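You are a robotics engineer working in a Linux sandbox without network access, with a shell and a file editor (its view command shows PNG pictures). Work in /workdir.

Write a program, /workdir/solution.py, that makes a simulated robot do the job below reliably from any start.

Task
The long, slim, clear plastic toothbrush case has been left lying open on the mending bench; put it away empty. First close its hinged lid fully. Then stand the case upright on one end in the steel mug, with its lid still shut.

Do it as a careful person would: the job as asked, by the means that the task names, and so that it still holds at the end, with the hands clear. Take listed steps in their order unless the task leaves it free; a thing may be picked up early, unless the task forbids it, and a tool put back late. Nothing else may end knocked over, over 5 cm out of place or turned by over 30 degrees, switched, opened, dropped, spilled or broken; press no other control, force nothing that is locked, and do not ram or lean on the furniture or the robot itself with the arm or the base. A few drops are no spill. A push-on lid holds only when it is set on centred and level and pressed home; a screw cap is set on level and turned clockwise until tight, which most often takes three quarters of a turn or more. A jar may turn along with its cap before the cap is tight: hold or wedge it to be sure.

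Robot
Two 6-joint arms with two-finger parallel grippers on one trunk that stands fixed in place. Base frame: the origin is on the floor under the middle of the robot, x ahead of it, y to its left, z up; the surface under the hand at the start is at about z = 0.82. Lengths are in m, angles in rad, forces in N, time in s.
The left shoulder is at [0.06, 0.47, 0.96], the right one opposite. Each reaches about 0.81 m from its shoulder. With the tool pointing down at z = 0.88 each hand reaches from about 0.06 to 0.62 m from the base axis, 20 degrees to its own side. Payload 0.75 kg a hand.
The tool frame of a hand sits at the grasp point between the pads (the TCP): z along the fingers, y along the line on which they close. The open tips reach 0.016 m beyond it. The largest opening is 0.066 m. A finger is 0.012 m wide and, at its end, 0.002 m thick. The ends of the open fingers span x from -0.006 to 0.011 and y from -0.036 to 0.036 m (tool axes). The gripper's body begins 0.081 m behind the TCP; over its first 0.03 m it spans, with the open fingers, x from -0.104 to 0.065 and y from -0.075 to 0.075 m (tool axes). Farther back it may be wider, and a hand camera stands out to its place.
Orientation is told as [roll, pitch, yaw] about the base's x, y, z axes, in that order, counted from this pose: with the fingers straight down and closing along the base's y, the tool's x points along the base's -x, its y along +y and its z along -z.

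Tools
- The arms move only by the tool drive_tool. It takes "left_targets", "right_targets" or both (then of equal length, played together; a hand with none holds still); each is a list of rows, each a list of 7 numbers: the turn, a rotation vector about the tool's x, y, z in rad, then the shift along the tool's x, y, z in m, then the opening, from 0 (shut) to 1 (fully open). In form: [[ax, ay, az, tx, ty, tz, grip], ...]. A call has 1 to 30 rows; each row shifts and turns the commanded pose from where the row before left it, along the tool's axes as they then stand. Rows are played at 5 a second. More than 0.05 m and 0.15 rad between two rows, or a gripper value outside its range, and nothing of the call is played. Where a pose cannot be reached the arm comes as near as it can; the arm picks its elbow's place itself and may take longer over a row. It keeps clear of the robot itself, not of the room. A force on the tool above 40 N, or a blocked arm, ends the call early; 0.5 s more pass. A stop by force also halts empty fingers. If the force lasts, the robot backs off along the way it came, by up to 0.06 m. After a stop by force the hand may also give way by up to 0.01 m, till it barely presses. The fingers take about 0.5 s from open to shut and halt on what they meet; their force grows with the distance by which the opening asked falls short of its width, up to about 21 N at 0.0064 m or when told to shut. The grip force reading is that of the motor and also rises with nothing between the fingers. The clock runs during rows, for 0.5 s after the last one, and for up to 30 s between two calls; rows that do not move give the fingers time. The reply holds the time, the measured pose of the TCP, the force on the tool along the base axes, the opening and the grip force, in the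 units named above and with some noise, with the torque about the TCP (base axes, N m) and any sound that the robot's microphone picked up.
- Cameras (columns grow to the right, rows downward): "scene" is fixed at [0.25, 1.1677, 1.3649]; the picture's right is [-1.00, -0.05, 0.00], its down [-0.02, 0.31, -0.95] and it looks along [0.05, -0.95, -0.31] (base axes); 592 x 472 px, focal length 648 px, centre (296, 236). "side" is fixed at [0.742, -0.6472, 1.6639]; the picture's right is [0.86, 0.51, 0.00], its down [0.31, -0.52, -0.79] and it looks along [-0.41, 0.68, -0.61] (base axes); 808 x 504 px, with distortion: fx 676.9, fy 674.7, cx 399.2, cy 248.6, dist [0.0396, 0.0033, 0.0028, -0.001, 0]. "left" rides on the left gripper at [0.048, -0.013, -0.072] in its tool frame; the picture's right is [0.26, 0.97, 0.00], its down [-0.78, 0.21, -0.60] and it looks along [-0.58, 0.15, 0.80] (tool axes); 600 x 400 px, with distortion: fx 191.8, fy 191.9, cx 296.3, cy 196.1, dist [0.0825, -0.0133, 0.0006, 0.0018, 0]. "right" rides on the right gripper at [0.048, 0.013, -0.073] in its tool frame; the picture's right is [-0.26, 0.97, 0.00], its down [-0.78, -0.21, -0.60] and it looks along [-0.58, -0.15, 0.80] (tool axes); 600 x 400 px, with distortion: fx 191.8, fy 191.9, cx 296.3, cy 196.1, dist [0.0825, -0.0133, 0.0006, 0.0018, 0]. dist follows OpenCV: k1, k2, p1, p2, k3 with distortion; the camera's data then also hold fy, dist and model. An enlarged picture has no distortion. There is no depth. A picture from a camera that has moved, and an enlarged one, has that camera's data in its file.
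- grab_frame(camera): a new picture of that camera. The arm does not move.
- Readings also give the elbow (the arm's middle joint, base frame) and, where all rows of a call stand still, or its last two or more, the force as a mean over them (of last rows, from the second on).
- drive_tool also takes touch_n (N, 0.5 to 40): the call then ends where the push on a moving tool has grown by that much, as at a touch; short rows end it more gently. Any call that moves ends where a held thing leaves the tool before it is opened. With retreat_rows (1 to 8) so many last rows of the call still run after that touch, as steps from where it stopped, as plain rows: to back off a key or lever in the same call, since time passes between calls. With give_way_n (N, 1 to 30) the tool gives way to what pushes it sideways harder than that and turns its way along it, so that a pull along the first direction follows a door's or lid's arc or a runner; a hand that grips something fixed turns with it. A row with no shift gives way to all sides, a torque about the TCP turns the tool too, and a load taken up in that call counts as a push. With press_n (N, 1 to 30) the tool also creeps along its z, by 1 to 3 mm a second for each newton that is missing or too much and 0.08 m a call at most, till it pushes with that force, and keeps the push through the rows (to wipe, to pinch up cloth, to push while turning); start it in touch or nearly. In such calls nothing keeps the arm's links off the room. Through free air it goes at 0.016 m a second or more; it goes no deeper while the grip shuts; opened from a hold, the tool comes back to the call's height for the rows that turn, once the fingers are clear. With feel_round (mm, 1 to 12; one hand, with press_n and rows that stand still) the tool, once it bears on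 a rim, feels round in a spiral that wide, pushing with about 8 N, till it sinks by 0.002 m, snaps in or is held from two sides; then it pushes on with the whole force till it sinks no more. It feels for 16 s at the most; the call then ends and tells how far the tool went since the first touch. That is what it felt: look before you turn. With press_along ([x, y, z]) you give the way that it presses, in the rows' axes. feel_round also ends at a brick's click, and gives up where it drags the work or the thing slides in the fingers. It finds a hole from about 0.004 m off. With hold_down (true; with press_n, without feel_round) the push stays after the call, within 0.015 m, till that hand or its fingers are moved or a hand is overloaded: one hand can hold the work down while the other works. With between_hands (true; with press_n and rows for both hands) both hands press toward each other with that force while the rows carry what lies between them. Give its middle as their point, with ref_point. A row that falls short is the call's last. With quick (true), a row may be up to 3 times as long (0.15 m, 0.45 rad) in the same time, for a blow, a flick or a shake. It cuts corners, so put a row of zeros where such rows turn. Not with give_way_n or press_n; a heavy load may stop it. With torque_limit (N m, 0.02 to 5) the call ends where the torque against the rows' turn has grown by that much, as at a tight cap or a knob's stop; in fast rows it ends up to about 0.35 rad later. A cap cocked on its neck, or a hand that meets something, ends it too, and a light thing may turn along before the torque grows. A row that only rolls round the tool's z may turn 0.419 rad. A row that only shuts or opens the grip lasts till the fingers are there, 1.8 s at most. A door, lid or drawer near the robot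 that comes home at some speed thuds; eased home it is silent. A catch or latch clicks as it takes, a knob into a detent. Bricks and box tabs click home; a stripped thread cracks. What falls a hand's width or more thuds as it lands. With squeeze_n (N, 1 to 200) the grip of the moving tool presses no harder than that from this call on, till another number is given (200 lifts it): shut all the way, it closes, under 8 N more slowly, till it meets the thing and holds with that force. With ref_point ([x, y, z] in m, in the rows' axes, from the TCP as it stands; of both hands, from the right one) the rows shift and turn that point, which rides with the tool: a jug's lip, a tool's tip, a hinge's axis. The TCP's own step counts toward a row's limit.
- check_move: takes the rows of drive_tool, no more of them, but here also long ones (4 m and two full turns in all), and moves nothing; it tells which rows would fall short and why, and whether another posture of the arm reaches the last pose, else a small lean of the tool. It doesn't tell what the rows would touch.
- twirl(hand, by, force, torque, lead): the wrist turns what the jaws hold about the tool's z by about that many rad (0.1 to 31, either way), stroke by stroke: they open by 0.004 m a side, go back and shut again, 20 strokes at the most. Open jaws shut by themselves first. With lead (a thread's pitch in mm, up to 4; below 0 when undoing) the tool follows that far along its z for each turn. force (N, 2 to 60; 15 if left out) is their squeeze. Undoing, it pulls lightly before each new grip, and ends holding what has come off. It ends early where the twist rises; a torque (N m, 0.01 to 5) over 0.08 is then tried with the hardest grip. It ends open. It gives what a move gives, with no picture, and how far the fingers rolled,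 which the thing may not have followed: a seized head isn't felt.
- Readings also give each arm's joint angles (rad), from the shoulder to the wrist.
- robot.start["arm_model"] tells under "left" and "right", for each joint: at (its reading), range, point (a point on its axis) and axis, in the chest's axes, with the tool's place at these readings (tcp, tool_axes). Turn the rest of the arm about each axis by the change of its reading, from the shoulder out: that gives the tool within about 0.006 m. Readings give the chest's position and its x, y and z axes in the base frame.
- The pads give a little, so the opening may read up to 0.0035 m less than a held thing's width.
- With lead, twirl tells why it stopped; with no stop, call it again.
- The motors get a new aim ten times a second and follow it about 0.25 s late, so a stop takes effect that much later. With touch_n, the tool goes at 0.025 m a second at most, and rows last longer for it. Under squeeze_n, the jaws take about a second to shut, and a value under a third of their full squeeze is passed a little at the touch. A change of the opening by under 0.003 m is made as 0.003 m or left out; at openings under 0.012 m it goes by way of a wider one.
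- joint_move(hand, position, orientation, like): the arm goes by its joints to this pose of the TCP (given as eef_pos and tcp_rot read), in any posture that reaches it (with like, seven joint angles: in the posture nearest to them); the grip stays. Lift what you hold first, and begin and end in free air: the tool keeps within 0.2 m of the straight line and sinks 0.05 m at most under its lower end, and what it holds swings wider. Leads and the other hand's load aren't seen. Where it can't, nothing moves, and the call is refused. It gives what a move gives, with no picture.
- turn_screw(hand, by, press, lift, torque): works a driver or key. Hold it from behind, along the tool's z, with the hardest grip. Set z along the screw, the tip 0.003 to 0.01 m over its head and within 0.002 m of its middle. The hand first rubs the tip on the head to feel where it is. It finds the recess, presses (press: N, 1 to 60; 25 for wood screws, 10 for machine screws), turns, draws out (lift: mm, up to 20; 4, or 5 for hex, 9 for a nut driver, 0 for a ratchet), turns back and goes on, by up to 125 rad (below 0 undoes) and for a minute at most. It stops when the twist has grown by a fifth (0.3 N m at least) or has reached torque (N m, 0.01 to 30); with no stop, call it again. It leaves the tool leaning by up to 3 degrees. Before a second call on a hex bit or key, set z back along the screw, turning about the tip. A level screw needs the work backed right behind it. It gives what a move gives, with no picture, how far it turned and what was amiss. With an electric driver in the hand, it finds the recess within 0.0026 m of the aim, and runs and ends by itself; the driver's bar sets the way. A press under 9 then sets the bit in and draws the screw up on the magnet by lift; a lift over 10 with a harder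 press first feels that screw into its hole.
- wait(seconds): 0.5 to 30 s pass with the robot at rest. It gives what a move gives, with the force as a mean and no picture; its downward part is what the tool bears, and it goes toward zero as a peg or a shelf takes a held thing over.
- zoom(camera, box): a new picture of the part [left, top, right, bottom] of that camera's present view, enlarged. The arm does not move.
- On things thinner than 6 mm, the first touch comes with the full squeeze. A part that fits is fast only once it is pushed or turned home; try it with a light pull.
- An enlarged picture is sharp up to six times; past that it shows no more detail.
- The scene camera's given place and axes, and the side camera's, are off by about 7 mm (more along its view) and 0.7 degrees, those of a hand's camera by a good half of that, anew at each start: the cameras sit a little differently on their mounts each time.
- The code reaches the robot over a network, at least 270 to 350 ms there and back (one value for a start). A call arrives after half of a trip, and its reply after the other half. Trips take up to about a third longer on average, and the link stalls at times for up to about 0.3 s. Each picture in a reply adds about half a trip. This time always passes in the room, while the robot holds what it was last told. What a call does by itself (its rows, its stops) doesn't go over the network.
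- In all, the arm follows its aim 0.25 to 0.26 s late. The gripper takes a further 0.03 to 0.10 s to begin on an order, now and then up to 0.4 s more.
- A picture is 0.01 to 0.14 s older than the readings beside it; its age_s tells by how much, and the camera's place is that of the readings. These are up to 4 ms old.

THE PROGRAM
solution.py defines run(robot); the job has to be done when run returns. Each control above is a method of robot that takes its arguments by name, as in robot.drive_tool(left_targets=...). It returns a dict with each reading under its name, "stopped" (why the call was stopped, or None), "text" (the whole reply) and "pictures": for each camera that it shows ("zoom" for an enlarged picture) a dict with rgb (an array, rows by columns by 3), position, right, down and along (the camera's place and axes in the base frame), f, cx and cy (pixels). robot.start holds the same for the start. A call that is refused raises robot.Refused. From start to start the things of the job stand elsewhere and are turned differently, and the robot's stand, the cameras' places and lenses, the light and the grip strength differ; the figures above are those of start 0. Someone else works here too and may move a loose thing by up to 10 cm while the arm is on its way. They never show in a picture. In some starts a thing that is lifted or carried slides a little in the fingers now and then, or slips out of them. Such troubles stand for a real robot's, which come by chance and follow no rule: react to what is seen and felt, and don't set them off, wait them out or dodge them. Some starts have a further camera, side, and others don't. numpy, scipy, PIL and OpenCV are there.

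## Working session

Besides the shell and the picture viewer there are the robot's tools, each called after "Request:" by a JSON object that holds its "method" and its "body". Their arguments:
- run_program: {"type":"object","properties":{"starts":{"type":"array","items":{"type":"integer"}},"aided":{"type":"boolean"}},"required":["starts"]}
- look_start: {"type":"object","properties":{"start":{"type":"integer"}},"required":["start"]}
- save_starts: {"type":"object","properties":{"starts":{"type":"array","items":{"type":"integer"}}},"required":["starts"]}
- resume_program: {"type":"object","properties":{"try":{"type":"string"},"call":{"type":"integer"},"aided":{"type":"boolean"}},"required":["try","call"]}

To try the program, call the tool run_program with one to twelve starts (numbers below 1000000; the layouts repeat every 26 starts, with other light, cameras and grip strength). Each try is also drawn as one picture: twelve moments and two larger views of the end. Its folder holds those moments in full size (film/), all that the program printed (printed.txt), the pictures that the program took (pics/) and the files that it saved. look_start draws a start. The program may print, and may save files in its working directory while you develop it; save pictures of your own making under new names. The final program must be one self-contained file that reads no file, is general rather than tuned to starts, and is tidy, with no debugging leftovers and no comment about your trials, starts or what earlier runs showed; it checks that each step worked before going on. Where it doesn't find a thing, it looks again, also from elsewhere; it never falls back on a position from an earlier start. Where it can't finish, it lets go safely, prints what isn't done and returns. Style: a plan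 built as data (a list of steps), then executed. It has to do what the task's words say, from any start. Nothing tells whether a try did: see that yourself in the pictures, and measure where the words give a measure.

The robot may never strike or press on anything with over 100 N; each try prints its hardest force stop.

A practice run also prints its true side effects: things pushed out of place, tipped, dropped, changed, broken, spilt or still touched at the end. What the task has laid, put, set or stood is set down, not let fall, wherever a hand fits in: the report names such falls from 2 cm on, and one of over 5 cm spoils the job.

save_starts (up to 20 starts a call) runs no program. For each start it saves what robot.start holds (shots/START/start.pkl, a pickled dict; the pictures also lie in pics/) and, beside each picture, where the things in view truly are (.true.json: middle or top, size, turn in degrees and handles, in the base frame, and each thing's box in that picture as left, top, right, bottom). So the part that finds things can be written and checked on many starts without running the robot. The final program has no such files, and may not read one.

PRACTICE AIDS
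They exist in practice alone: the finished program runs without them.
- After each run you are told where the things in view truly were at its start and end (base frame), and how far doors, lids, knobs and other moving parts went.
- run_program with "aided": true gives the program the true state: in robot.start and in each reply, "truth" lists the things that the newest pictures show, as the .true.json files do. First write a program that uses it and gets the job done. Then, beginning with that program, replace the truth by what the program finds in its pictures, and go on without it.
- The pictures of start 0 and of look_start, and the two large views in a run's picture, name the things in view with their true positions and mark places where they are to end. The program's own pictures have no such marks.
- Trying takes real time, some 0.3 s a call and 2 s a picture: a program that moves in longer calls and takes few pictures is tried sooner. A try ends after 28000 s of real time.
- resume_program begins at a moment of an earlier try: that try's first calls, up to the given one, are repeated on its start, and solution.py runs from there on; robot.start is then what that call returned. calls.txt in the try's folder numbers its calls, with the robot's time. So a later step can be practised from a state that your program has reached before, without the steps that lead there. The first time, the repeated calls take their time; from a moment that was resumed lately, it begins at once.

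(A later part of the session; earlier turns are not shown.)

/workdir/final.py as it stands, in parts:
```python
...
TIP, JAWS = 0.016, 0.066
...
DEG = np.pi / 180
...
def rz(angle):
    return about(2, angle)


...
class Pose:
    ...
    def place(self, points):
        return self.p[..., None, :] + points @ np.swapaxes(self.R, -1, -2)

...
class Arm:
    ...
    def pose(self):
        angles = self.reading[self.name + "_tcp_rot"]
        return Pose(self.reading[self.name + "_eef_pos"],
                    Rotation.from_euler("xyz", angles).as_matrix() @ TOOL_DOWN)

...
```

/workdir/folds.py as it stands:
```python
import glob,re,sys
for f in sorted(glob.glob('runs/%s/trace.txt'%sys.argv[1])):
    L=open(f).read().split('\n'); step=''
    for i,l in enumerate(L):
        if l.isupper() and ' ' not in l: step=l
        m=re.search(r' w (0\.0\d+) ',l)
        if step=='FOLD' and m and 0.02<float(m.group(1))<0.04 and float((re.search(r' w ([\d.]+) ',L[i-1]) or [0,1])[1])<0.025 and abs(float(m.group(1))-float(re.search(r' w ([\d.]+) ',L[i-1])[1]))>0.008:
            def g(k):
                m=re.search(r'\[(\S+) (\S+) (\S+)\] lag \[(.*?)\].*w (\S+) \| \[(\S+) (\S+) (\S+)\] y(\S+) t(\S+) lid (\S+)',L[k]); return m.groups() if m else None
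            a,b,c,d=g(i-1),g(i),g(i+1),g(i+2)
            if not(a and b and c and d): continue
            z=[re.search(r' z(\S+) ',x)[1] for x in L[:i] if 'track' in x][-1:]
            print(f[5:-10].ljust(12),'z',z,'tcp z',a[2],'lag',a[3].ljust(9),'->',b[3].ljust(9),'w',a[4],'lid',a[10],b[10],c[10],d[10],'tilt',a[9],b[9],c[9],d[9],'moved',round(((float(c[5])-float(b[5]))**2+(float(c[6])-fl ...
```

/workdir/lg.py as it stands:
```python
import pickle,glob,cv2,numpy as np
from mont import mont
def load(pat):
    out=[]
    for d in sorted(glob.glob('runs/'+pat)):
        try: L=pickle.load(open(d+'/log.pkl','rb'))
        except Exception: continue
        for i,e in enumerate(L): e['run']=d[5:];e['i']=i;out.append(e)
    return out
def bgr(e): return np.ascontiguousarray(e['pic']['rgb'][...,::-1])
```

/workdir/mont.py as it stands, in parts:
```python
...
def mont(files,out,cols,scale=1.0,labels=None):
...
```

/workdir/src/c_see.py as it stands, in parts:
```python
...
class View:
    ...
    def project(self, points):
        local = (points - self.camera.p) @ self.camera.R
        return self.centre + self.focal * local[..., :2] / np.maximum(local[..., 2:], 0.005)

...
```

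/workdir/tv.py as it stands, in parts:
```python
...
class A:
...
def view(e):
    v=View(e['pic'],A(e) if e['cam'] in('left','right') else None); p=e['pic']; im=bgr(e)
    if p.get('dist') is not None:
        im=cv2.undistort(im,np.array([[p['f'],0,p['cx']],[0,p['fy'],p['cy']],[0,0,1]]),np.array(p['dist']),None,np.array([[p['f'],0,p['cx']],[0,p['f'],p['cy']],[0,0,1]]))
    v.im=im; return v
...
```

Request:
{"method": "run_program", "body": {"starts": [17,18,19,20,21,22,23,24,25], "aided": true}}

```text
start 17: the program ran to its end; ended at 155 s after 100 calls; force stops 0; side effects: none; picture: runs/015_start17/film.png
truly, at the start (base frame, m): travel case lid middle [0.426, -0.056, 0.856], turned to 110.0 degrees (shut 0.0, open 110.0); toothbrush travel case middle [0.458, -0.061, 0.831], turned 81.0 degrees; steel mug middle [0.388, 0.199, 0.864], turned 129.0 degrees; toothbrush middle [0.36, -0.35, 0.828], turned 90.0 degrees; stitch length dial middle [0.684, -0.175, 1.053], turned to 60.0 degrees (shut 0.0, open 180.0); thread tension dial middle [0.689, 0.105, 1.058], turned to 90.0 degrees (shut 0.0, open 180.0); notions tray middle [0.595, -0.18, 0.83], turned -90.0 degrees; denim patch middle [0.604, 0.177, 0.821], its own corners [[0.558, 0.239, 0.821], [0.563, 0.119, 0.822], [0.647, 0.116, 0.821], [0.642, 0.236, 0.821]], 100% lying open; sewing start button middle [0.697, 0.098, 1.01], slid to -0.0 (shut 0.0, open 0.003); striped hem sample middle [0.603, -0.023, 0.821], its own corners [[0.57, 0.047, 0.822], [0.561, -0.082, 0.822], [0.634, -0.093, 0.821], [0.643, 0.037, 0.821]], 100% lying open; thimble middle [0.563, -0.32, 0.831], turned 90.0 degrees
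truly, at the end (base frame, m): travel case lid middle [0.359, 0.215, 0.921], turned to 0.0 degrees (shut 0.0, open 110.0); toothbrush travel case middle [0.379, 0.218, 0.921], turned -94.0 degrees; steel mug middle [0.388, 0.199, 0.864], turned 129.0 degrees; toothbrush middle [0.36, -0.35, 0.828], turned 90.0 degrees
truly, parts that move: travel case lid turns from 0 (shut) to 110 (open) degrees: 110 at the start, -0 to 110 on the way, 0 at the end; stitch length dial turns from 0 (shut) to 180 (open) degrees: 60 at the start, 60 to 60 on the way, 60 at the end; thread tension dial turns from 0 (shut) to 180 (open) degrees: 90 at the start, 90 to 90 on the way, 90 at the end; sewing start button slides from 0 (shut) to 3 (open) mm: -0 at the start, -0 to -0 on the way, -0 at the end; needle bar slides from 0 (shut) to 10 (open) mm: 0 at the start, 0 to 0 on the way, 0 at the end; ultrasonic start button slides from 0 (shut) to 3 (open) mm: -0 at the start, -0 to -0 on the way, -0 at the end; presser foot lever slides from 0 (shut) to 14 (open) mm: 0 at the start, 0 to 0 on the way, 0 at the end; bobbin winder switch slides from 0 (shut) to 14 (open) mm: 0 at the start, 0 to 0 on the way, 0 at the end
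Done: the case is shut and stands in the mug.

start 18: the program ran to its end; ended at 233 s after 148 calls; force stops 0; side effects: none; picture: runs/015_start18/film.png
truly, at the start (base frame, m): travel case lid middle [0.476, -0.029, 0.856], turned to 110.0 degrees (shut 0.0, open 110.0); toothbrush travel case middle [0.456, -0.003, 0.831], turned -142.0 degrees; steel mug middle [0.478, 0.314, 0.864], turned -154.0 degrees; toothbrush middle [0.42, -0.233, 0.828], turned 90.0 degrees; stitch length dial middle [0.684, -0.125, 1.053], turned to 60.0 degrees (shut 0.0, open 180.0); notions tray middle [0.595, -0.13, 0.83], turned -90.0 degrees; thread tension dial middle [0.689, 0.155, 1.058], turned to 90.0 degrees (shut 0.0, open 180.0); striped hem sample middle [0.603, 0.027, 0.821], its own corners [[0.57, 0.097, 0.822], [0.561, -0.032, 0.822], [0.634, -0.043, 0.821], [0.643, 0.087, 0.821]], 100% lying open; thimble middle [0.563, -0.27, 0.831], turned 90.0 degrees; sewing start button middle [0.697, 0.148, 1.01], slid to -0.0 (shut 0.0, open 0.003); sewing machine power switch middle [0.688, -0.118, 0.92], slid to 0.0 (shut 0.0, open 0.014); denim patch middle [0.603, 0.227, 0.821], its own corners [[0.558, 0.289, 0.821], [0.563, 0.169, 0.822], [0.647, 0.166, 0.821], [0.642, 0.286, 0.821]], 100% lying open; brass button middle [0.59, -0.25, 0.824], turned 90.0 degrees
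truly, at the end (base frame, m): travel case lid middle [0.441, 0.297, 0.921], turned to 0.0 degrees (shut 0.0, open 110.0); toothbrush travel case middle [0.46, 0.304, 0.921], turned -152.0 degrees; steel mug middle [0.475, 0.313, 0.864], turned -152.0 degrees; toothbrush middle [0.42, -0.233, 0.828], turned 90.0 degrees
truly, parts that move: travel case lid turns from 0 (shut) to 110 (open) degrees: 110 at the start, -0 to 110 on the way, 0 at the end; stitch length dial turns from 0 (shut) to 180 (open) degrees: 60 at the start, 60 to 60 on the way, 60 at the end; thread tension dial turns from 0 (shut) to 180 (open) degrees: 90 at the start, 90 to 90 on the way, 90 at the end; sewing start button slides from 0 (shut) to 3 (open) mm: -0 at the start, -0 to -0 on the way, -0 at the end; sewing machine power switch slides from 0 (shut) to 14 (open) mm: 0 at the start, 0 to 0 on the way, 0 at the end; needle bar slides from 0 (shut) to 10 (open) mm: 0 at the start, 0 to 0 on the way, 0 at the end; presser foot lever slides from 0 (shut) to 14 (open) mm: 0 at the start, 0 to 0 on the way, 0 at the end; bobbin winder switch slides from 0 (shut) to 14 (open) mm: 0 at the start, 0 to 0 on the way, 0 at the end
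fold: the case is not where it was
sweep: the lid did not stay down
sweep: the lid did not stay down
Done: the case is shut and stands in the mug.

start 19: the program ran to its end; ended at 164 s after 103 calls; force stops 0; side effects: none; picture: runs/015_start19/film.png
truly, at the start (base frame, m): travel case lid middle [0.361, -0.05, 0.856], turned to 110.0 degrees (shut 0.0, open 110.0); toothbrush travel case middle [0.328, -0.049, 0.831], turned -92.0 degrees; steel mug middle [0.407, 0.288, 0.864], turned -13.0 degrees; toothbrush middle [0.42, -0.34, 0.828], turned 90.0 degrees; thread tension dial middle [0.689, 0.155, 1.058], turned to 90.0 degrees (shut 0.0, open 180.0); stitch length dial middle [0.684, -0.125, 1.053], turned to 60.0 degrees (shut 0.0, open 180.0); thimble middle [0.563, -0.27, 0.831], turned 90.0 degrees; notions tray middle [0.595, -0.13, 0.83], turned -90.0 degrees; sewing start button middle [0.697, 0.148, 1.01], slid to -0.0 (shut 0.0, open 0.003); denim patch middle [0.604, 0.227, 0.821], its own corners [[0.558, 0.289, 0.821], [0.563, 0.169, 0.822], [0.647, 0.166, 0.821], [0.642, 0.286, 0.821]], 100% lying open; striped hem sample middle [0.603, 0.027, 0.821], its own corners [[0.57, 0.097, 0.822], [0.561, -0.032, 0.822], [0.634, -0.043, 0.821], [0.643, 0.087, 0.821]], 100% lying open; brass button middle [0.59, -0.25, 0.824], turned 90.0 degrees
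truly, at the end (base frame, m): travel case lid middle [0.418, 0.276, 0.921], turned to 0.0 degrees (shut 0.0, open 110.0); toothbrush travel case middle [0.437, 0.285, 0.921], turned -14.0 degrees; steel mug middle [0.408, 0.288, 0.864], turned -13.0 degrees; toothbrush middle [0.42, -0.34, 0.828], turned 90.0 degrees
truly, parts that move: travel case lid turns from 0 (shut) to 110 (open) degrees: 110 at the start, -0 to 110 on the way, 0 at the end; thread tension dial turns from 0 (shut) to 180 (open) degrees: 90 at the start, 90 to 90 on the way, 90 at the end; stitch length dial turns from 0 (shut) to 180 (open) degrees: 60 at the start, 60 to 60 on the way, 60 at the end; sewing start button slides from 0 (shut) to 3 (open) mm: -0 at the start, -0 to -0 on the way, -0 at the end; ultrasonic start button slides from 0 (shut) to 3 (open) mm: -0 at the start, -0 to -0 on the way, -0 at the end; needle bar slides from 0 (shut) to 10 (open) mm: 0 at the start, 0 to 0 on the way, 0 at the end; presser foot lever slides from 0 (shut) to 14 (open) mm: 0 at the start, 0 to 0 on the way, 0 at the end; sewing machine power switch slides from 0 (shut) to 14 (open) mm: 0 at the start, 0 to 0 on the way, 0 at the end
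Done: the case is shut and stands in the mug.

start 20: the program ran to its end; ended at 227 s after 134 calls; force stops 0; side effects: none; picture: runs/015_start20/film.png
truly, at the start (base frame, m): travel case lid middle [0.433, -0.129, 0.856], turned to 110.0 degrees (shut 0.0, open 110.0); toothbrush travel case middle [0.441, -0.097, 0.831], turned 166.0 degrees; steel mug middle [0.526, 0.242, 0.864], turned 69.0 degrees; toothbrush middle [0.47, -0.34, 0.828], turned 90.0 degrees; thimble middle [0.613, -0.27, 0.831], turned 90.0 degrees; stitch length dial middle [0.734, -0.125, 1.053], turned to 60.0 degrees (shut 0.0, open 180.0)
truly, at the end (base frame, m): travel case lid middle [0.52, 0.26, 0.921], turned to -0.0 degrees (shut 0.0, open 110.0); toothbrush travel case middle [0.54, 0.265, 0.921], turned 92.0 degrees; steel mug middle [0.526, 0.242, 0.864], turned 69.0 degrees; toothbrush middle [0.47, -0.34, 0.828], turned 90.0 degrees
truly, parts that move: travel case lid turns from 0 (shut) to 110 (open) degrees: 110 at the start, -0 to 110 on the way, -0 at the end; stitch length dial turns from 0 (shut) to 180 (open) degrees: 60 at the start, 60 to 60 on the way, 60 at the end; ultrasonic start button slides from 0 (shut) to 3 (open) mm: -0 at the start, -0 to -0 on the way, -0 at the end; sewing start button slides from 0 (shut) to 3 (open) mm: -0 at the start, -0 to -0 on the way, -0 at the end; thread tension dial turns from 0 (shut) to 180 (open) degrees: 90 at the start, 90 to 90 on the way, 90 at the end; sewing machine power switch slides from 0 (shut) to 14 (open) mm: 0 at the start, 0 to 0 on the way, 0 at the end; sewing hand wheel turns from 0 (shut) to 360 (open) degrees: -0 at the start, -0 to -0 on the way, -0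 at the end; needle bar slides from 0 (shut) to 10 (open) mm: 0 at the start, 0 to 0 on the way, 0 at the end
take: the case is not where it was
Done: the case is shut and stands in the mug.

start 21: the program ran to its end; ended at 169 s after 104 calls; force stops 0; side effects: none; picture: runs/015_start21/film.png
truly, at the start (base frame, m): travel case lid middle [0.39, -0.28, 0.856], turned to 110.0 degrees (shut 0.0, open 110.0); toothbrush travel case middle [0.37, -0.254, 0.831], turned -143.0 degrees; steel mug middle [0.384, -0.025, 0.864], turned -52.0 degrees; thread spool middle [0.575, 0.47, 0.845], turned 90.0 degrees; thread spool middle [0.575, 0.42, 0.845], turned 90.0 degrees; cloth-wrapped button blank middle [0.585, 0.532, 0.828], turned 90.0 degrees; toothbrush middle [0.42, -0.52, 0.828], turned 90.0 degrees; cloth-wrapped button blank middle [0.585, 0.568, 0.828], turned 90.0 degrees; bobbin winder switch middle [0.642, 0.387, 0.872], slid to 0.0 (shut 0.0, open 0.014); spare bobbin middle [0.572, 0.35, 0.826], turned 90.0 degrees; cloth-wrapped button blank middle [0.62, 0.532, 0.828], turned 90.0 degrees; blanks tray middle [0.62, 0.55, 0.827], turned 0.0 degrees; bobbin middle [0.575, 0.31, 0.826], turned 90.0 degrees; cloth-wrapped button blank middle [0.62, 0.568, 0.828], turned 90.0 degrees; thimble middle [0.563, -0.32, 0.831], turned 90.0 degrees; press ram middle [0.655, 0.69, 0.95], slid to -0.0 (shut 0.0, open 0.058)
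truly, at the end (base frame, m): travel case lid middle [0.399, -0.06, 0.921], turned to 0.0 degrees (shut 0.0, open 110.0); toothbrush travel case middle [0.399, -0.039, 0.921], turned 122.0 degrees; steel mug middle [0.385, -0.028, 0.864], turned -50.0 degrees; toothbrush middle [0.42, -0.52, 0.828], turned 90.0 degrees
truly, parts that move: travel case lid turns from 0 (shut) to 110 (open) degrees: 110 at the start, -0 to 110 on the way, 0 at the end; bobbin winder switch slides from 0 (shut) to 14 (open) mm: 0 at the start, 0 to 0 on the way, 0 at the end; press ram slides from 0 (shut) to 58 (open) mm: -0 at the start, -0 to -0 on the way, -0 at the end; ultrasonic start button slides from 0 (shut) to 3 (open) mm: -0 at the start, -0 to -0 on the way, -0 at the end; sewing machine power switch slides from 0 (shut) to 14 (open) mm: 0 at the start, 0 to 0 on the way, 0 at the end; stitch length dial turns from 0 (shut) to 180 (open) degrees: 60 at the start, 60 to 60 on the way, 60 at the end; sewing hand wheel turns from 0 (shut) to 360 (open) degrees: -0 at the start, -0 to -0 on the way, -0 at the end; sewing start button slides from 0 (shut) to 3 (open) mm: -0 at the start, -0 to -0 on the way, -0 at the end
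fold: the lid did not stay folded
Done: the case is shut and stands in the mug.

start 22: the program ran to its end; ended at 177 s after 113 calls; force stops 0; side effects: none; picture: runs/015_start22/film.png
truly, at the start (base frame, m): travel case lid middle [0.322, -0.161, 0.856], turned to 110.0 degrees (shut 0.0, open 110.0); toothbrush travel case middle [0.354, -0.169, 0.831], turned 76.0 degrees; steel mug middle [0.487, 0.229, 0.864], turned -134.0 degrees; toothbrush middle [0.42, -0.419, 0.828], turned 90.0 degrees; thimble middle [0.563, -0.27, 0.831], turned 90.0 degrees; stitch length dial middle [0.684, -0.125, 1.053], turned to 60.0 degrees (shut 0.0, open 180.0); brass button middle [0.59, -0.25, 0.824], turned 90.0 degrees; ultrasonic start button middle [0.582, -0.42, 0.873], slid to -0.0 (shut 0.0, open 0.003); notions tray middle [0.595, -0.13, 0.83], turned -90.0 degrees; coat button middle [0.63, -0.225, 0.822], turned 90.0 degrees; sewing machine power switch middle [0.687, -0.118, 0.92], slid to 0.0 (shut 0.0, open 0.014); striped hem sample middle [0.603, 0.027, 0.821], its own corners [[0.57, 0.097, 0.822], [0.561, -0.032, 0.822], [0.634, -0.043, 0.821], [0.643, 0.087, 0.821]], 100% lying open; ultrasonic bath middle [0.655, -0.37, 0.878], turned -90.0 degrees; thread tension dial middle [0.689, 0.155, 1.058], turned to 90.0 degrees (shut 0.0, open 180.0); sewing start button middle [0.697, 0.148, 1.01], slid to -0.0 (shut 0.0, open 0.003); sewing hand wheel middle [0.765, -0.199, 1.035], turned to -0.0 degrees (shut 0.0, open 360.0)
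truly, at the end (base frame, m): travel case lid middle [0.457, 0.207, 0.921], turned to 0.0 degrees (shut 0.0, open 110.0); toothbrush travel case middle [0.477, 0.211, 0.921], turned 36.0 degrees; steel mug middle [0.487, 0.228, 0.864], turned -134.0 degrees; toothbrush middle [0.42, -0.419, 0.828], turned 90.0 degrees
truly, parts that move: travel case lid turns from 0 (shut) to 110 (open) degrees: 110 at the start, -0 to 110 on the way, 0 at the end; stitch length dial turns from 0 (shut) to 180 (open) degrees: 60 at the start, 60 to 60 on the way, 60 at the end; ultrasonic start button slides from 0 (shut) to 3 (open) mm: -0 at the start, -0 to -0 on the way, -0 at the end; sewing machine power switch slides from 0 (shut) to 14 (open) mm: 0 at the start, 0 to 0 on the way, 0 at the end; thread tension dial turns from 0 (shut) to 180 (open) degrees: 90 at the start, 90 to 90 on the way, 90 at the end; sewing start button slides from 0 (shut) to 3 (open) mm: -0 at the start, -0 to -0 on the way, -0 at the end; sewing hand wheel turns from 0 (shut) to 360 (open) degrees: -0 at the start, -0 to -0 on the way, -0 at the end; needle bar slides from 0 (shut) to 10 (open) mm: 0 at the start, 0 to 0 on the way, 0 at the end
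relay: stopped in row 7 (right hand): the held thing left the tool; the commanded pose is now the measured one
Done: the case is shut and stands in the mug.

start 23: the program ran to its end; ended at 225 s after 135 calls; force stops 0; side effects: none; picture: runs/015_start23/film.png
truly, at the start (base frame, m): travel case lid middle [0.402, -0.092, 0.856], turned to 110.0 degrees (shut 0.0, open 110.0); toothbrush travel case middle [0.405, -0.06, 0.831], turned 174.0 degrees; steel mug middle [0.413, 0.283, 0.864], turned -152.0 degrees; toothbrush middle [0.42, -0.24, 0.828], turned 90.0 degrees; stitch length dial middle [0.684, -0.175, 1.053], turned to 60.0 degrees (shut 0.0, open 180.0); notions tray middle [0.595, -0.18, 0.83], turned -90.0 degrees; striped hem sample middle [0.603, -0.023, 0.821], its own corners [[0.57, 0.047, 0.822], [0.561, -0.082, 0.822], [0.634, -0.093, 0.821], [0.643, 0.037, 0.821]], 100% lying open; thread tension dial middle [0.689, 0.105, 1.058], turned to 90.0 degrees (shut 0.0, open 180.0); thimble middle [0.563, -0.32, 0.831], turned 90.0 degrees
truly, at the end (base frame, m): travel case lid middle [0.381, 0.272, 0.921], turned to 0.0 degrees (shut 0.0, open 110.0); toothbrush travel case middle [0.401, 0.277, 0.921], turned -153.0 degrees; steel mug middle [0.413, 0.283, 0.864], turned -153.0 degrees; toothbrush middle [0.42, -0.24, 0.828], turned 90.0 degrees
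truly, parts that move: travel case lid turns from 0 (shut) to 110 (open) degrees: 110 at the start, -0 to 110 on the way, 0 at the end; stitch length dial turns from 0 (shut) to 180 (open) degrees: 60 at the start, 60 to 60 on the way, 60 at the end; thread tension dial turns from 0 (shut) to 180 (open) degrees: 90 at the start, 90 to 90 on the way, 90 at the end; sewing start button slides from 0 (shut) to 3 (open) mm: -0 at the start, -0 to -0 on the way, -0 at the end; needle bar slides from 0 (shut) to 10 (open) mm: 0 at the start, 0 to 0 on the way, 0 at the end; sewing machine power switch slides from 0 (shut) to 14 (open) mm: 0 at the start, 0 to 0 on the way, 0 at the end; ultrasonic start button slides from 0 (shut) to 3 (open) mm: -0 at the start, -0 to -0 on the way, -0 at the end; presser foot lever slides from 0 (shut) to 14 (open) mm: 0 at the start, 0 to 0 on the way, 0 at the end
erect: stopped in row 5 (left hand): the held thing left the tool; the commanded pose is now the measured one
check: the case is not in the mug
Done: the case is shut and stands in the mug.

start 24: the program ran to its end; ended at 180 s after 121 calls; force stops 0; side effects: none; picture: runs/015_start24/film.png
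truly, at the start (base frame, m): travel case lid middle [0.464, 0.063, 0.856], turned to 110.0 degrees (shut 0.0, open 110.0); toothbrush travel case middle [0.435, 0.047, 0.831], turned -61.0 degrees; steel mug middle [0.373, 0.406, 0.864], turned 27.0 degrees; thread spool middle [0.575, 0.47, 0.845], turned 90.0 degrees; spare bobbin middle [0.572, 0.4, 0.826], turned 90.0 degrees; thread spool middle [0.575, 0.52, 0.845], turned 90.0 degrees; bobbin winder switch middle [0.642, 0.437, 0.872], slid to 0.0 (shut 0.0, open 0.014); toothbrush middle [0.42, -0.154, 0.828], turned 90.0 degrees; bobbin middle [0.575, 0.36, 0.826], turned 90.0 degrees; cloth-wrapped button blank middle [0.585, 0.582, 0.828], turned 90.0 degrees; winder chuck middle [0.695, 0.39, 0.869], turned to 0.0 degrees (shut 0.0, open 360.0); bobbin winder middle [0.675, 0.43, 0.858], turned -90.0 degrees; cloth-wrapped button blank middle [0.62, 0.582, 0.828], turned 90.0 degrees; cloth-wrapped button blank middle [0.585, 0.618, 0.828], turned 90.0 degrees; thread tension dial middle [0.689, 0.155, 1.058], turned to 90.0 degrees (shut 0.0, open 180.0); denim patch middle [0.604, 0.227, 0.821], its own corners [[0.558, 0.289, 0.821], [0.563, 0.169, 0.822], [0.647, 0.166, 0.821], [0.642, 0.286, 0.821]], 100% lying open
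truly, at the end (base frame, m): travel case lid middle [0.38, 0.407, 0.921], turned to 0.0 degrees (shut 0.0, open 110.0); toothbrush travel case middle [0.396, 0.419, 0.921], turned 23.0 degrees; steel mug middle [0.373, 0.406, 0.864], turned 27.0 degrees; toothbrush middle [0.42, -0.154, 0.828], turned 90.0 degrees
truly, parts that move: travel case lid turns from 0 (shut) to 110 (open) degrees: 110 at the start, -0 to 110 on the way, 0 at the end; bobbin winder switch slides from 0 (shut) to 14 (open) mm: 0 at the start, 0 to 0 on the way, 0 at the end; winder chuck turns from 0 (shut) to 360 (open) degrees: 0 at the start, 0 to 0 on the way, 0 at the end; thread tension dial turns from 0 (shut) to 180 (open) degrees: 90 at the start, 90 to 90 on the way, 90 at the end; stitch length dial turns from 0 (shut) to 180 (open) degrees: 60 at the start, 60 to 60 on the way, 60 at the end; sewing machine power switch slides from 0 (shut) to 14 (open) mm: 0 at the start, 0 to 0 on the way, 0 at the end; sewing start button slides from 0 (shut) to 3 (open) mm: -0 at the start, -0 to -0 on the way, -0 at the end; needle bar slides from 0 (shut) to 10 (open) mm: 0 at the start, 0 to 0 on the way, 0 at the end
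take: the case is not where it was
take: the case is not where it was
Done: the case is shut and stands in the mug.

start 25: the program ran to its end; ended at 233 s after 151 calls; force stops 0; side effects: none; picture: runs/015_start25/film.png
truly, at the start (base frame, m): travel case lid middle [0.334, -0.295, 0.856], turned to 110.0 degrees (shut 0.0, open 110.0); toothbrush travel case middle [0.362, -0.312, 0.831], turned 59.0 degrees; steel mug middle [0.457, -0.128, 0.864], turned 35.0 degrees; toothbrush middle [0.42, -0.57, 0.828], turned 90.0 degrees; thread spool middle [0.575, 0.42, 0.845], turned 90.0 degrees; thread spool middle [0.575, 0.37, 0.845], turned 90.0 degrees; cloth-wrapped button blank middle [0.585, 0.482, 0.828], turned 90.0 degrees; cloth-wrapped button blank middle [0.585, 0.518, 0.828], turned 90.0 degrees; ultrasonic start button middle [0.582, -0.52, 0.873], slid to -0.0 (shut 0.0, open 0.003); press ram middle [0.655, 0.64, 0.95], slid to -0.0 (shut 0.0, open 0.058); cloth-wrapped button blank middle [0.62, 0.482, 0.828], turned 90.0 degrees; cloth-wrapped button blank middle [0.62, 0.518, 0.828], turned 90.0 degrees; blanks tray middle [0.62, 0.5, 0.827], turned 0.0 degrees; bobbin winder switch middle [0.642, 0.337, 0.872], slid to 0.0 (shut 0.0, open 0.014); thimble middle [0.563, -0.37, 0.831], turned 90.0 degrees; spare bobbin middle [0.572, 0.3, 0.826], turned 90.0 degrees
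truly, at the end (base frame, m): travel case lid middle [0.462, -0.116, 0.921], turned to 0.0 degrees (shut 0.0, open 110.0); toothbrush travel case middle [0.482, -0.119, 0.921], turned 39.0 degrees; steel mug middle [0.457, -0.128, 0.864], turned 35.0 degrees
truly, parts that move: travel case lid turns from 0 (shut) to 110 (open) degrees: 110 at the start, -0 to 110 on the way, 0 at the end; ultrasonic start button slides from 0 (shut) to 3 (open) mm: -0 at the start, -0 to -0 on the way, -0 at the end; press ram slides from 0 (shut) to 58 (open) mm: -0 at the start, -0 to -0 on the way, -0 at the end; bobbin winder switch slides from 0 (shut) to 14 (open) mm: 0 at the start, 0 to 0 on the way, 0 at the end; sewing machine power switch slides from 0 (shut) to 14 (open) mm: 0 at the start, 0 to 0 on the way, 0 at the end; stitch length dial turns from 0 (shut) to 180 (open) degrees: 60 at the start, 60 to 60 on the way, 60 at the end; sewing hand wheel turns from 0 (shut) to 360 (open) degrees: -0 at the start, -0 to -0 on the way, -0 at the end; thread tension dial turns from 0 (shut) to 180 (open) degrees: 90 at the start, 90 to 90 on the way, 90 at the end
erect: stopped in row 8 (right hand): the held thing left the tool; the commanded pose is now the measured one
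check: the case is not in the mug
take: the case has slid in the fingers
Done: the case is shut and stands in the mug.
```

```bash
cd /workdir; for s in 18 20 21 24; do echo == $s; grep -B5 -A1 SETBACK runs/015_start$s/trace.txt | cut -c1-150; done; python folds.py '015*'
```

```text
== 18
FOLD
   31.4 r 4 [440 -70 921] lag [-0 -1 2] F [-15 -14 -3] w 0.0657 | [456 -3 831] y-142.0 t0 lid 110.0 mug [457 304] 
 #5 track 0.88 0.452 -0.006 z-4 y-140 op110 b22 r0 p-1
   33.8 r 3 [438 -63 895] lag [0 0 1] F [3 1 6] w 0.0657 | [425 52 831] y-145.0 t0 lid 110.0 mug [457 304] 
 #6 track -1.08 0.478 0.035 z+1 y-136 op110 b22 r1 p1
SETBACK the case is not where it was
   35.6 r 1 [438 -63 894] lag [-1 -0 -0] F [2 2 5] w 0.0657 | [422 56 831] y-145.0 t0 lid 110.0 mug [457 304] 
--
   89.5 l 6 [366 28 896] lag [-2 -2 -0] F [1 -4 7] w 0.0 | [368 25 831] y-118.0 t0 lid 51.2 mug [457 304] 
   93.1 l 14 [338 42 879] lag [-0 -1 1] F [-7 15 0] w 0.0 | [368 25 831] y-118.0 t0 lid 51.2 mug [457 304] 
   95.3 l 7 [344 40 919] lag [-0 -0 1] F [-11 19 -3] w 0.0 | [368 25 831] y-118.0 t0 lid 51.2 mug [457 304] 
   96.8 l 1 [344 40 919] lag [0 -0 2] F [-8 15 -3] w 0.0655 | [368 25 831] y-118.0 t0 lid 51.2 mug [457 304] 
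 #16 track 0.97 0.360 0.026 z+9 y-113 op48 b22 r-2 p0
SETBACK the lid did not stay down
   98.5 l 1 [344 40 919] lag [0 -0 2] F [-6 11 -2] w 0.0655 | [368 25 831] y-118.0 t0 lid 51.2 mug [457 304] 
--
   115.0 l 6 [371 32 897] lag [-1 -0 -0] F [0 -3 5] w 0.0 | [368 25 831] y-118.0 t0 lid 51.2 mug [457 304] 
   118.6 l 14 [342 45 881] lag [1 0 2] F [-8 13 -0] w 0.0 | [368 25 831] y-118.0 t0 lid 51.2 mug [457 304] 
   120.8 l 7 [348 43 920] lag [1 0 2] F [-11 16 -2] w 0.0 | [368 25 831] y-118.0 t0 lid 51.2 mug [457 304] 
   122.2 l 1 [348 42 921] lag [1 -1 2] F [-4 5 3] w 0.0655 | [368 25 831] y-118.0 t0 lid 51.2 mug [457 304] 
 #20 track 0.83 0.370 0.053 z+12 y-114 op26 b22 r-1 p-0
SETBACK the lid did not stay down
   124.0 l 1 [348 42 921] lag [1 -1 2] F [-4 6 3] w 0.0655 | [368 25 831] y-118.0 t0 lid 51.2 mug [457 304] 
== 20
   96.3 r 13 [209 -300 1138] lag [-1 -0 -2] F [6 6 6] w 0.0 | [390 -91 831] y-104.0 t0 lid -0.0 mug [534 263] 
   100.6 l 16 [403 -21 903] lag [-0 1 1] F [-18 19 -1] w 0.0655 | [390 -91 831] y-104.0 t0 lid -0.0 mug [534 263] 
 #15 track 0.80 0.389 -0.092 z-5 y-103 op0 b22 r-0 p1
   103.0 l 3 [401 -35 875] lag [-1 1 2] F [-18 20 1] w 0.0655 | [432 -145 831] y-103.0 t0 lid -0.0 mug [534 263] 
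 #16 track -1.17 0.355 -0.050 z-3 y-96 op0 b22 r-0 p-0
SETBACK the case is not where it was
   105.0 l 1 [402 -35 874] lag [-1 0 2] F [-15 17 2] w 0.0655 | [432 -145 831] y-103.0 t0 lid -0.0 mug [534 263] 
== 21
   45.8 r 12 [408 -203 871] lag [10 2 15] F [2 -9 15] w 0.0069 | [398 -214 831] y-148.0 t0 lid 50.4 mug [398 -43] 
   47.0 r 1 [404 -201 864] lag [5 4 9] F [0 -2 8] w 0.025 | [399 -216 831] y-149.0 t0 lid 46.4 mug [398 -43] 
   48.7 r 4 [384 -188 875] lag [-0 0 -2] F [0 -2 -9] w 0.0259 | [387 -211 831] y-149.0 t0 lid 46.4 mug [398 -43] 
   50.3 r 4 [392 -199 905] lag [-1 -1 -4] F [6 9 -5] w 0.0659 | [384 -206 831] y-149.0 t0 lid 46.5 mug [398 -43] 
 #10 track 0.68 0.413 -0.188 z-14 y-144 op70 b22 r0 p-0
SETBACK the lid did not stay folded
   52.1 r 1 [391 -199 905] lag [-1 -1 -4] F [5 9 -5] w 0.0659 | [384 -206 831] y-149.0 t0 lid 46.5 mug [398 -43] 
== 24
TAKE
   78.0 l 10 [349 94 901] lag [-1 2 -1] F [2 -2 6] w 0.0661 | [400 15 831] y-57.0 t0 lid -0.0 mug [393 416] 
 #14 track 0.98 0.400 0.029 z-16 y-53 op0 b22 r0 p2
   80.1 l 2 [356 89 888] lag [-1 1 0] F [-8 9 2] w 0.0661 | [440 -41 831] y-57.0 t0 lid -0.0 mug [393 416] 
 #15 track 0.17 0.430 -0.007 z-18 y-53 op0 b22 r1 p-3
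SETBACK the case is not where it was
   81.9 l 1 [356 88 888] lag [-0 0 1] F [-8 8 3] w 0.0661 | [445 -46 831] y-57.0 t0 lid -0.0 mug [393 416] 
--
 #19 track 0.81 0.444 -0.033 z-13 y-53 op0 b22 r-2 p3
   100.3 l 2 [413 6 848] lag [-1 1 1] F [-10 12 4] w 0.0661 | [445 -46 831] y-57.0 t0 lid -0.0 mug [393 416] 
 #20 track 0.67 0.444 -0.034 z-11 y-53 op0 b22 r-2 p3
   102.4 l 2 [420 -3 833] lag [-1 0 2] F [-10 13 5] w 0.0661 | [445 -46 831] y-57.0 t0 lid -0.0 mug [393 416] 
 #21 track 0.48 0.444 -0.035 z-9 y-53 op0 b22 r-3 p2
SETBACK the case is not where it was
   104.3 l 1 [420 -4 833] lag [-1 -0 2] F [-8 11 5] w 0.0661 | [445 -46 831] y-57.0 t0 lid -0.0 mug [393 416] 
015_start17  z ['+8'] tcp z 880 lag 0 2 3     -> 0 2 3     w 0.0118 lid 53.4 53.3 53.3 53.3 tilt 0 0 0 0 moved 0 0
015_start18  z ['-5'] tcp z 874 lag 7 -1 10   -> 6 -1 10   w 0.009 lid 56.5 56.2 51.2 51.2 tilt 0 0 0 0 moved 4 0
015_start19  z ['-1'] tcp z 879 lag -1 3 7    -> -2 1 0    w 0.0116 lid 41.7 40.4 40.4 40.4 tilt 6 0 0 0 moved 0 0
015_start20  z ['-6'] tcp z 868 lag 1 -1 2    -> 1 -1 2    w 0.008 lid 53.7 53.4 53.4 53.4 tilt 0 0 0 0 moved 0 0
015_start21  z ['-15'] tcp z 871 lag 10 2 15   -> 5 4 9     w 0.0069 lid 50.4 46.4 46.4 46.5 tilt 0 0 0 0 moved 13 6
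015_start22  z ['-0'] tcp z 870 lag 2 -1 1    -> 2 -1 1    w 0.0099 lid 54.8 54.5 54.5 54.5 tilt 3 0 0 0 moved 0 0
015_start23  z ['+3'] tcp z 875 lag 0 0 -0    -> -1 -1 -2  w 0.0088 lid 61.3 61.0 61.0 61.0 tilt 0 0 0 0 moved 0 0
015_start24  z ['-4'] tcp z 874 lag 3 -1 8    -> -0 -3 3   w 0.009 lid 54.4 54.2 53.7 53.7 tilt 0 0 0 0 moved 4 0
015_start25  z ['-4'] tcp z 869 lag 1 3 4     -> 2 2 5     w 0.0076 lid 52.5 52.0 52.0 52.0 tilt 0 0 0 0 moved 0 0
```

```bash
cd /workdir; for s in 22 23 25; do echo == $s; grep -B6 -A14 'SETBACK' runs/015_start$s/trace.txt | cut -c1-150 | grep -v find_case | head -48; done
```

```text
== 22
   85.4 r 2 [391 -178 844] lag [1 -1 -1] F [4 2 5] w 0.066 | [388 -171 831] y80.0 t0 lid -0.0 mug [471 212] 
 #17 track 0.94 0.389 -0.175 z+0 y85 op0 b22 r4 p4
   87.3 r 1 [390 -176 845] lag [1 -1 -0] F [-12 -10 -0] w 0.066 | [388 -171 831] y80.0 t0 lid -0.0 mug [471 212] 
   88.7 r 1 [390 -175 845] lag [0 0 -0] F [-8 -9 2] w 0.035 | [388 -171 831] y80.0 t0 lid -0.0 mug [471 212] 
   JUMP r [362 -100 872] -> [362 -100 872] time: 92.5
   92.5 r 7 [362 -100 872] lag [-1 0 -0] F [-6 -7 -3] w 0.0 | [368 -124 831] y82.0 t0 lid -0.0 mug [471 212] 
SETBACK stopped in row 7 (right hand): the held thing left the tool; the commanded pose is now the measured one
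   93.8 r 1 [362 -100 872] lag [-0 0 -0] F [-0 0 -1] w 0.016 | [368 -124 831] y82.0 t0 lid -0.0 mug [471 212] 
   95.4 r 4 [362 -100 941] lag [-0 1 -2] F [0 -1 -8] w 0.016 | [368 -124 831] y82.0 t0 lid -0.0 mug [471 212] 
LOCATE
   97.4 r 5 [384 -233 941] lag [1 -0 -1] F [14 10 1] w 0.066 | [368 -124 831] y82.0 t0 lid -0.0 mug [471 212] 
   102.4 r 2 [361 -197 943] lag [2 -0 1] F [-10 -9 -1] w 0.066 | [368 -124 831] y82.0 t0 lid -0.0 mug [471 212] 
RELAY
TAKE
   109.5 r 11 [210 -301 1139] lag [0 -1 -1] F [5 5 8] w 0.0 | [368 -124 831] y82.0 t0 lid -0.0 mug [471 212] 
   113.7 l 17 [377 -63 903] lag [2 1 -1] F [-14 18 -0] w 0.066 | [368 -124 831] y82.0 t0 lid -0.0 mug [471 212] 
 #20 track 0.90 0.371 -0.136 z+4 y-94 op0 b22 r-2 p1
   116.0 l 3 [377 -76 880] lag [1 2 -2] F [-14 20 0] w 0.066 | [368 -124 831] y82.0 t0 lid -0.0 mug [471 212] 
 #21 track 0.89 0.372 -0.139 z+5 y-94 op0 b22 r-4 p1
== 23
 #19 fit_held 0.50 end moved [1 1 2] 1.0s
RECHECK
 #23 find_mug 1.43 [0.396 0.263 0.908] 0.2s
ERECT
   JUMP l [377 6 973] -> [376 6 973] time: 109.7
   109.7 l 20 [376 6 973] lag [0 -0 -0] F [-8 9 -4] w 0.0 | [374 -37 831] y-106.0 t0 lid -0.0 mug [393 272] 
SETBACK stopped in row 5 (left hand): the held thing left the tool; the commanded pose is now the measured one
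   111.8 l 1 [376 6 973] lag [0 -0 -0] F [3 -5 3] w 0.016 | [374 -37 831] y-106.0 t0 lid -0.0 mug [393 272] 
   113.4 l 4 [376 28 1036] lag [0 1 -3] F [0 -3 -8] w 0.016 | [374 -37 831] y-106.0 t0 lid -0.0 mug [393 272] 
CHECK
   117.6 l 15 [211 299 1140] lag [1 -1 -0] F [6 -6 7] w 0.0 | [374 -37 831] y-106.0 t0 lid -0.0 mug [393 272] 
 #28 fit_rim 0.00 [0.356 0.223 0.908] 0.1s
 #28 fit_rim 0.84 [0.383 0.258 0.896] 0.1s
 #28 fit_rim 0.51 [0.392 0.302 0.92 ] 0.1s
 #28 fit_rim 0.73 [0.391 0.274 0.896] 0.1s
 #28 fit_rim 0.83 [0.396 0.267 0.904] 0.1s
 #28 rises_from_mug True 0.4s
 #28 consensus 3.57 0.383 -0.032 z+1 y76 op0 b22 r-2 p-2 0.0s
SETBACK the case is not in the mug
SURVEY
 #32 consensus 3.09 0.385 -0.034 z-2 y-103 op0 b22 r-2 p3 0.0s
 #32 find_mug 2.11 [0.393 0.266 0.908] 0.1s
 #32 front_edge 0.30600000000000016 0.0s
LOCATE
   152.3 r 12 [370 -94 939] lag [-2 -2 -2] F [-11 -13 -2] w 0.066 | [374 -37 831] y-106.0 t0 lid -0.0 mug [393 272] 
RELAY
TAKE
   159.3 r 12 [210 -297 1137] lag [1 3 -3] F [6 6 7] w 0.0 | [374 -37 831] y-106.0 t0 lid -0.0 mug [393 272] 
== 25
 #18 fit_held 0.38 end moved [4 1 -0] 1.0s
RECHECK
 #22 find_mug 0.48 [ 0.474 -0.115  0.908] 0.1s
ERECT
   JUMP r [393 -300 1008] -> [393 -300 1008] time: 94.9
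   94.9 r 27 [393 -300 1008] lag [0 -0 0] F [2 0 -2] w 0.0 | [384 -347 831] y52.0 t0 lid -0.0 mug [476 -115] 
SETBACK stopped in row 8 (right hand): the held thing left the tool; the commanded pose is now the measured one
   96.5 r 1 [393 -301 1007] lag [0 -1 -0] F [2 -1 -2] w 0.016 | [384 -347 831] y52.0 t0 lid -0.0 mug [476 -115] 
   98.1 r 4 [373 -322 1065] lag [1 -1 -2] F [2 1 -8] w 0.016 | [384 -347 831] y52.0 t0 lid -0.0 mug [476 -115] 
CHECK
   101.3 r 10 [211 -300 1140] lag [1 0 -0] F [3 2 -7] w 0.0 | [384 -347 831] y52.0 t0 lid -0.0 mug [476 -115] 
 #27 fit_rim 0.73 [ 0.485 -0.105  0.892] 0.1s
 #27 fit_rim 0.60 [ 0.501 -0.108  0.892] 0.1s
 #27 fit_rim 0.57 [ 0.501 -0.122  0.892] 0.1s
 #27 fit_rim 0.78 [ 0.492 -0.153  0.912] 0.1s
 #27 fit_rim 0.83 [ 0.479 -0.117  0.908] 0.1s
 #27 rises_from_mug True 0.4s
 #27 consensus 2.21 0.397 -0.352 z-27 y55 op0 b22 r2 p-2 0.0s
SETBACK the case is not in the mug
SURVEY
 #31 consensus 2.72 0.393 -0.360 z-21 y53 op0 b22 r7 p-1 0.0s
 #31 find_mug 1.32 [ 0.474 -0.118  0.908] 0.1s
 #31 front_edge 0.30900000000000016 0.0s
LOCATE
   131.7 r 10 [358 -405 941] lag [0 1 -0] F [2 -0 6] w 0.0659 | [384 -347 831] y52.0 t0 lid -0.0 mug [476 -115] 
RELAY
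TAKE
   137.3 r 4 [331 -404 903] lag [1 -1 -1] F [12 1 -2] w 0.0659 | [384 -347 831] y52.0 t0 lid -0.0 mug [476 -115] 
--
   143.6 r 2 [356 -371 842] lag [1 -0 0] F [-9 -2 4] w 0.0659 | [384 -347 831] y52.0 t0 lid -0.0 mug [476 -115] 
 #36 track 0.67 0.378 -0.341 z+0 y49 op0 b22 r6 p0
   145.4 r 1 [355 -370 843] lag [1 0 -0] F [4 0 -8] w 0.0659 | [384 -347 831] y52.0 t0 lid -0.0 mug [476 -115] 
   147.1 r 1 [355 -369 844] lag [1 1 0] F [8 2 -1] w 0.0353 | [380 -343 832] y50.0 t0 lid -0.0 mug [476 -115] 
   148.7 r 4 [352 -369 882] lag [-1 1 -2] F [0 1 -10] w 0.035 | [377 -343 854] y51.0 t11 lid 0.0 mug [476 -115] 
 #37 fit_held 0.79 end moved [-1 1 -35] 1.0s
SETBACK the case has slid in the fingers
   152.7 r 9 [354 -378 882] lag [-1 -2 0] F [-1 2 4] w 0.035 | [381 -349 861] y52.0 t3 lid -0.0 mug [476 -115] 
   153.8 r 2 [356 -378 872] lag [0 -3 0] F [2 -1 6] w 0.035 | [382 -350 851] y52.0 t2 lid 0.0 mug [476 -115] 
   154.9 r 1 [356 -378 867] lag [1 -3 -0] F [1 -3 5] w 0.035 | [382 -350 846] y52.0 t2 lid 0.0 mug [476 -115] 
   156.0 r 1 [356 -378 862] lag [1 -2 -0] F [2 -1 6] w 0.035 | [382 -350 840] y52.0 t2 lid 0.0 mug [476 -115] 
   156.9 r 1 [356 -378 857] lag [1 -2 -0] F [2 -1 6] w 0.035 | [382 -350 835] y52.0 t2 lid 0.0 mug [476 -115] 
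   157.9 r 1 [356 -377 854] lag [1 -2 1] F [2 -2 9] w 0.035 | [382 -349 832] y52.0 t2 lid 0.0 mug [476 -115] 
   158.9 r 1 [358 -376 853] lag [3 -1 6] F [-5 -2 20] w 0.035 | [385 -349 832] y51.0 t2 lid 0.1 mug [476 -115] 
   159.9 r 1 [356 -377 847] lag [1 -2 0] F [2 -2 4] w 0.0511 | [385 -349 831] y51.0 t0 lid -0.0 mug [476 -115] 
   161.5 r 4 [336 -401 905] lag [2 -0 0] F [1 3 -9] w 0.0511 | [385 -349 831] y51.0 t0 lid -0.0 mug [476 -115] 
LOCATE
   163.6 r 6 [340 -386 941] lag [-0 -0 -1] F [-10 -2 -3] w 0.066 | [385 -349 831] y51.0 t0 lid -0.0 mug [476 -115] 
RELAY
```

```bash
cd /workdir; cat > v/x.py <<'E'
import sys; sys.path.insert(0,'.')
from tv import *
import re
for d in sorted(glob.glob('runs/01[345]*')):
    L=open(d+'/trace.txt').read().split('\n'); E=load(d[5:])
    for i,l in enumerate(L):
        if 'heard: click' in l:
            tr=[x for x in L[:i] if ' track ' in x]; n=int(re.search(r'#(\d+)',tr[-1])[1]); e=E[n]; R=A(e).pose.R
            m=re.search(r'\[(\S+) (\S+) (\S+)\] lag \[(.*?)\] F \[(.*?)\].*\| \[(\S+) (\S+) (\S+)\] y(\S+)',l)
            p=np.array([float(m[k]) for k in(1,2,3)])/1000; tip=p+TIP*R[:,2]; low=tip[2]-0.006*abs(R[2,0])
            c=np.array([float(m[k]) for k in(6,7,8)])/1000; loc=(tip-c)@rz(float(m[9])*DEG)
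            print(d[5:].ljust(12),e['cam'][0],'touch z %+.0f'%(1000*(low-0.853)),'F',m[5].ljust(11),'aside %+.0f'%(1000*loc[1]),'est z',[re.search(r' z(\S+)',x)[1] for x in tr[-3:]],'all',[int(re.search(r' z(\S+)',x)[1]) for x in tr[:-3]][:12]); break
E
python v/x.py; sed -n '/^FOLD/,/^PRESS/p' runs/015_start18/trace.txt | grep -v '^   [0-9]' | cut -c1-100
```

```text
013_start1   r touch z +1 F -11 -12 9   aside -12 est z ['-3', '-3', '-4'] all [-5, -5, -4, -5, -1, -1]
013_start10  r touch z +2 F 4 2 19      aside -8 est z ['+2', '+10', '+8'] all [0, 0, 2, 3, 3, 4, 4, 6]
013_start4   r touch z +0 F 9 7 19      aside -17 est z ['-6', '-6', '-5'] all [-2, -1, 0, 0, -5, -8]
013_start5   r touch z +2 F 3 4 16      aside -11 est z ['+5', '+9', '+12'] all [7, 6, 7, 6, 7, 9, 11]
013_start6   r touch z +3 F -1 -3 22    aside -8 est z ['+8', '+14', '+12'] all [-5, -12, -13, -11, -9, 1, 11, 12]
013_start7   l touch z +3 F 5 -3 27     aside -8 est z ['-11', '-8', '-5'] all [-2, -1, -1, -1, 4, -4, -5, -7]
013_start8   r touch z +3 F 6 3 17      aside -7 est z ['-2', '-3', '-2'] all [-6, -3, -5, -5, -6, -6, 4, 4, -2]
014_start1   r touch z +1 F -13 -13 10  aside -10 est z ['-8', '-9', '-8'] all [-7, -7, -6, -5, -7, -7]
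014_start14  r touch z +1 F 10 9 20     aside -6 est z ['-0', '-1', '-1'] all [2, 0, -2, -2, -2, -2, 3, 3]
014_start15  l touch z +0 F 2 -1 17     aside -25 est z ['+16', '+6', '+11'] all [0, 0, 0, 2, 2, 2, 2, 0, 3, 4, 5, 7]
014_start16  r touch z +2 F 3 4 20      aside -13 est z ['+16', '+14', '+14'] all [10, 11, 10, 10, 4, 7, 7, 13, 14, 13, 9, 4]
014_start3   r touch z +1 F 2 2 21      aside -14 est z ['-6', '-4', '-4'] all [-5, -2, -5, -5, -5, -4, -13]
014_start4   r touch z -2 F 4 2 15      aside -19 est z ['+1', '-2', '-4'] all [-1, -1, -1, 0, -5, -7]
015_start17  r touch z +3 F 3 3 14      aside -9 est z ['+9', '+8', '+8'] all [7, 7, 8, 8, 11, 10]
015_start18  l touch z +0 F 2 -4 14     aside -25 est z ['+11', '+11', '+11'] all [-4, 1, -5, -5, -5, -5, -1, 7, 7, 9, 13, 8]
015_start19  r touch z +1 F -1 0 18     aside -9 est z ['+12', '+12', '+12'] all [-3, -3, 2, -1, -1, 12, 13]
015_start20  r touch z +2 F 4 2 19      aside -7 est z ['+2', '+1', '-1'] all [-5, -6, -7, -6, 0, 0, -8]
015_start21  r touch z +3 F -2 -0 23    aside -4 est z ['+2', '+1', '-2'] all [-13, -14, -14, -16, -15, -14, -3, 0]
015_start22  r touch z +1 F 8 5 20      aside -16 est z ['-5', '-4', '-4'] all [-2, -3, 0, 0, -5, -2]
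015_start23  r touch z +3 F 3 7 21      aside -13 est z ['+9', '+7', '+7'] all [5, 4, 3, 3, 2, 3]
015_start24  l touch z +0 F 2 -3 19     aside -1 est z ['-4', '-4', '-2'] all [-3, -4, -5, -4, 0, 1]
015_start25  r touch z +3 F 0 0 29      aside -4 est z ['-0', '-1', '-1'] all [-2, -3, -4, -4, 7, 2]
FOLD
 #5 track 0.88 0.452 -0.006 z-4 y-140 op110 b22 r0 p-1
 #6 track -1.08 0.478 0.035 z+1 y-136 op110 b22 r1 p1
SETBACK the case is not where it was
LOCATE
 #7 find_case 0.92 0.418 0.052 z-5 y-144 op112 b22 r1 p-1 3.1s
 #8 find_case 0.92 0.422 0.055 z-6 y-143 op112 b22 r-0 p-1 3.0s
FOLD
 #9 track 0.85 0.419 0.053 z-5 y-143 op109 b22 r0 p-1
 #10 track 0.87 0.419 0.054 z-5 y-143 op110 b22 r0 p-1
 #11 track 0.84 0.420 0.055 z-5 y-144 op113 b22 r1 p-0
 #12 track 0.81 0.420 0.055 z-5 y-144 op113 b22 r2 p-0
 #13 track 0.95 0.376 0.028 z-1 y-119 op47 b22 r-1 p-4
SWEEP
 #14 track 0.98 0.358 0.034 z+7 y-113 op51 b22 r-1 p-1
 #15 track 0.99 0.357 0.038 z+7 y-114 op50 b22 r-2 p-2
 #16 track 0.97 0.360 0.026 z+9 y-113 op48 b22 r-2 p0
SETBACK the lid did not stay down
LOCATE
 #17 find_case 0.91 0.365 0.027 z+16 y-114 op51 b22 r-2 p-2 3.3s
SWEEP
 #18 track 0.96 0.358 0.040 z+13 y-112 op52 b22 r0 p-0
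 #19 track 0.99 0.359 0.037 z+8 y-113 op53 b22 r-1 p-1
 #20 track 0.83 0.370 0.053 z+12 y-114 op26 b22 r-1 p-0
SETBACK the lid did not stay down
LOCATE
 #21 find_case 0.90 0.367 0.026 z+18 y-114 op51 b22 r-1 p-2 3.2s
SWEEP
 #22 track 0.97 0.358 0.040 z+13 y-113 op54 b22 r1 p-1
 #23 track 0.99 0.359 0.038 z+8 y-113 op53 b22 r-0 p-1
 #24 track 0.72 0.355 0.016 z+15 y-112 op16 b22 r-2 p1
PRESS
```

```bash
cd /workdir; cat > v/x.py <<'E'
import sys; sys.path.insert(0,'.')
from tv import *
ims=[];lab=[]
for d,cam in [('015_start18','left'),('015_start24','left'),('015_start19','right'),('014_start1','right')]:
    E=[e for e in load(d) if e['cam']==cam and not e['zoom'] and A(e).opening>0.064]
    V=[view(e) for e in E]; im=np.percentile([v.im for v in V],80,axis=0); im=(255*(im/255)**0.55).astype(np.uint8)
    k=3; x0,y0=150,120; im=cv2.resize(im[y0:y0+200,x0:x0+300],None,fx=k,fy=k,interpolation=cv2.INTER_CUBIC)
    v=V[0]; a=A(E[0])
    for s in(-1,1):
        for p in v.project(a.pose.place(np.array([[x,s*(a.opening/2+y),z] for x,y,z in[(-.006,0,.016),(.006,0,.016),(-.006,.002,.016),(.006,.002,.016),(-.006,0,0),(.006,0,0),(-.006,0,-.02),(.006,0,-.02)]]))):
            cv2.circle(im,tuple(int(t) for t in((p-[x0,y0]+.5)*k)),2,(0,0,255),-1)
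    ims.append(im); lab.append(d+cam+str(len(E)))
mont(ims,'v/a.png',2,1,lab)
E
python v/x.py
```

```text
(no output)
```

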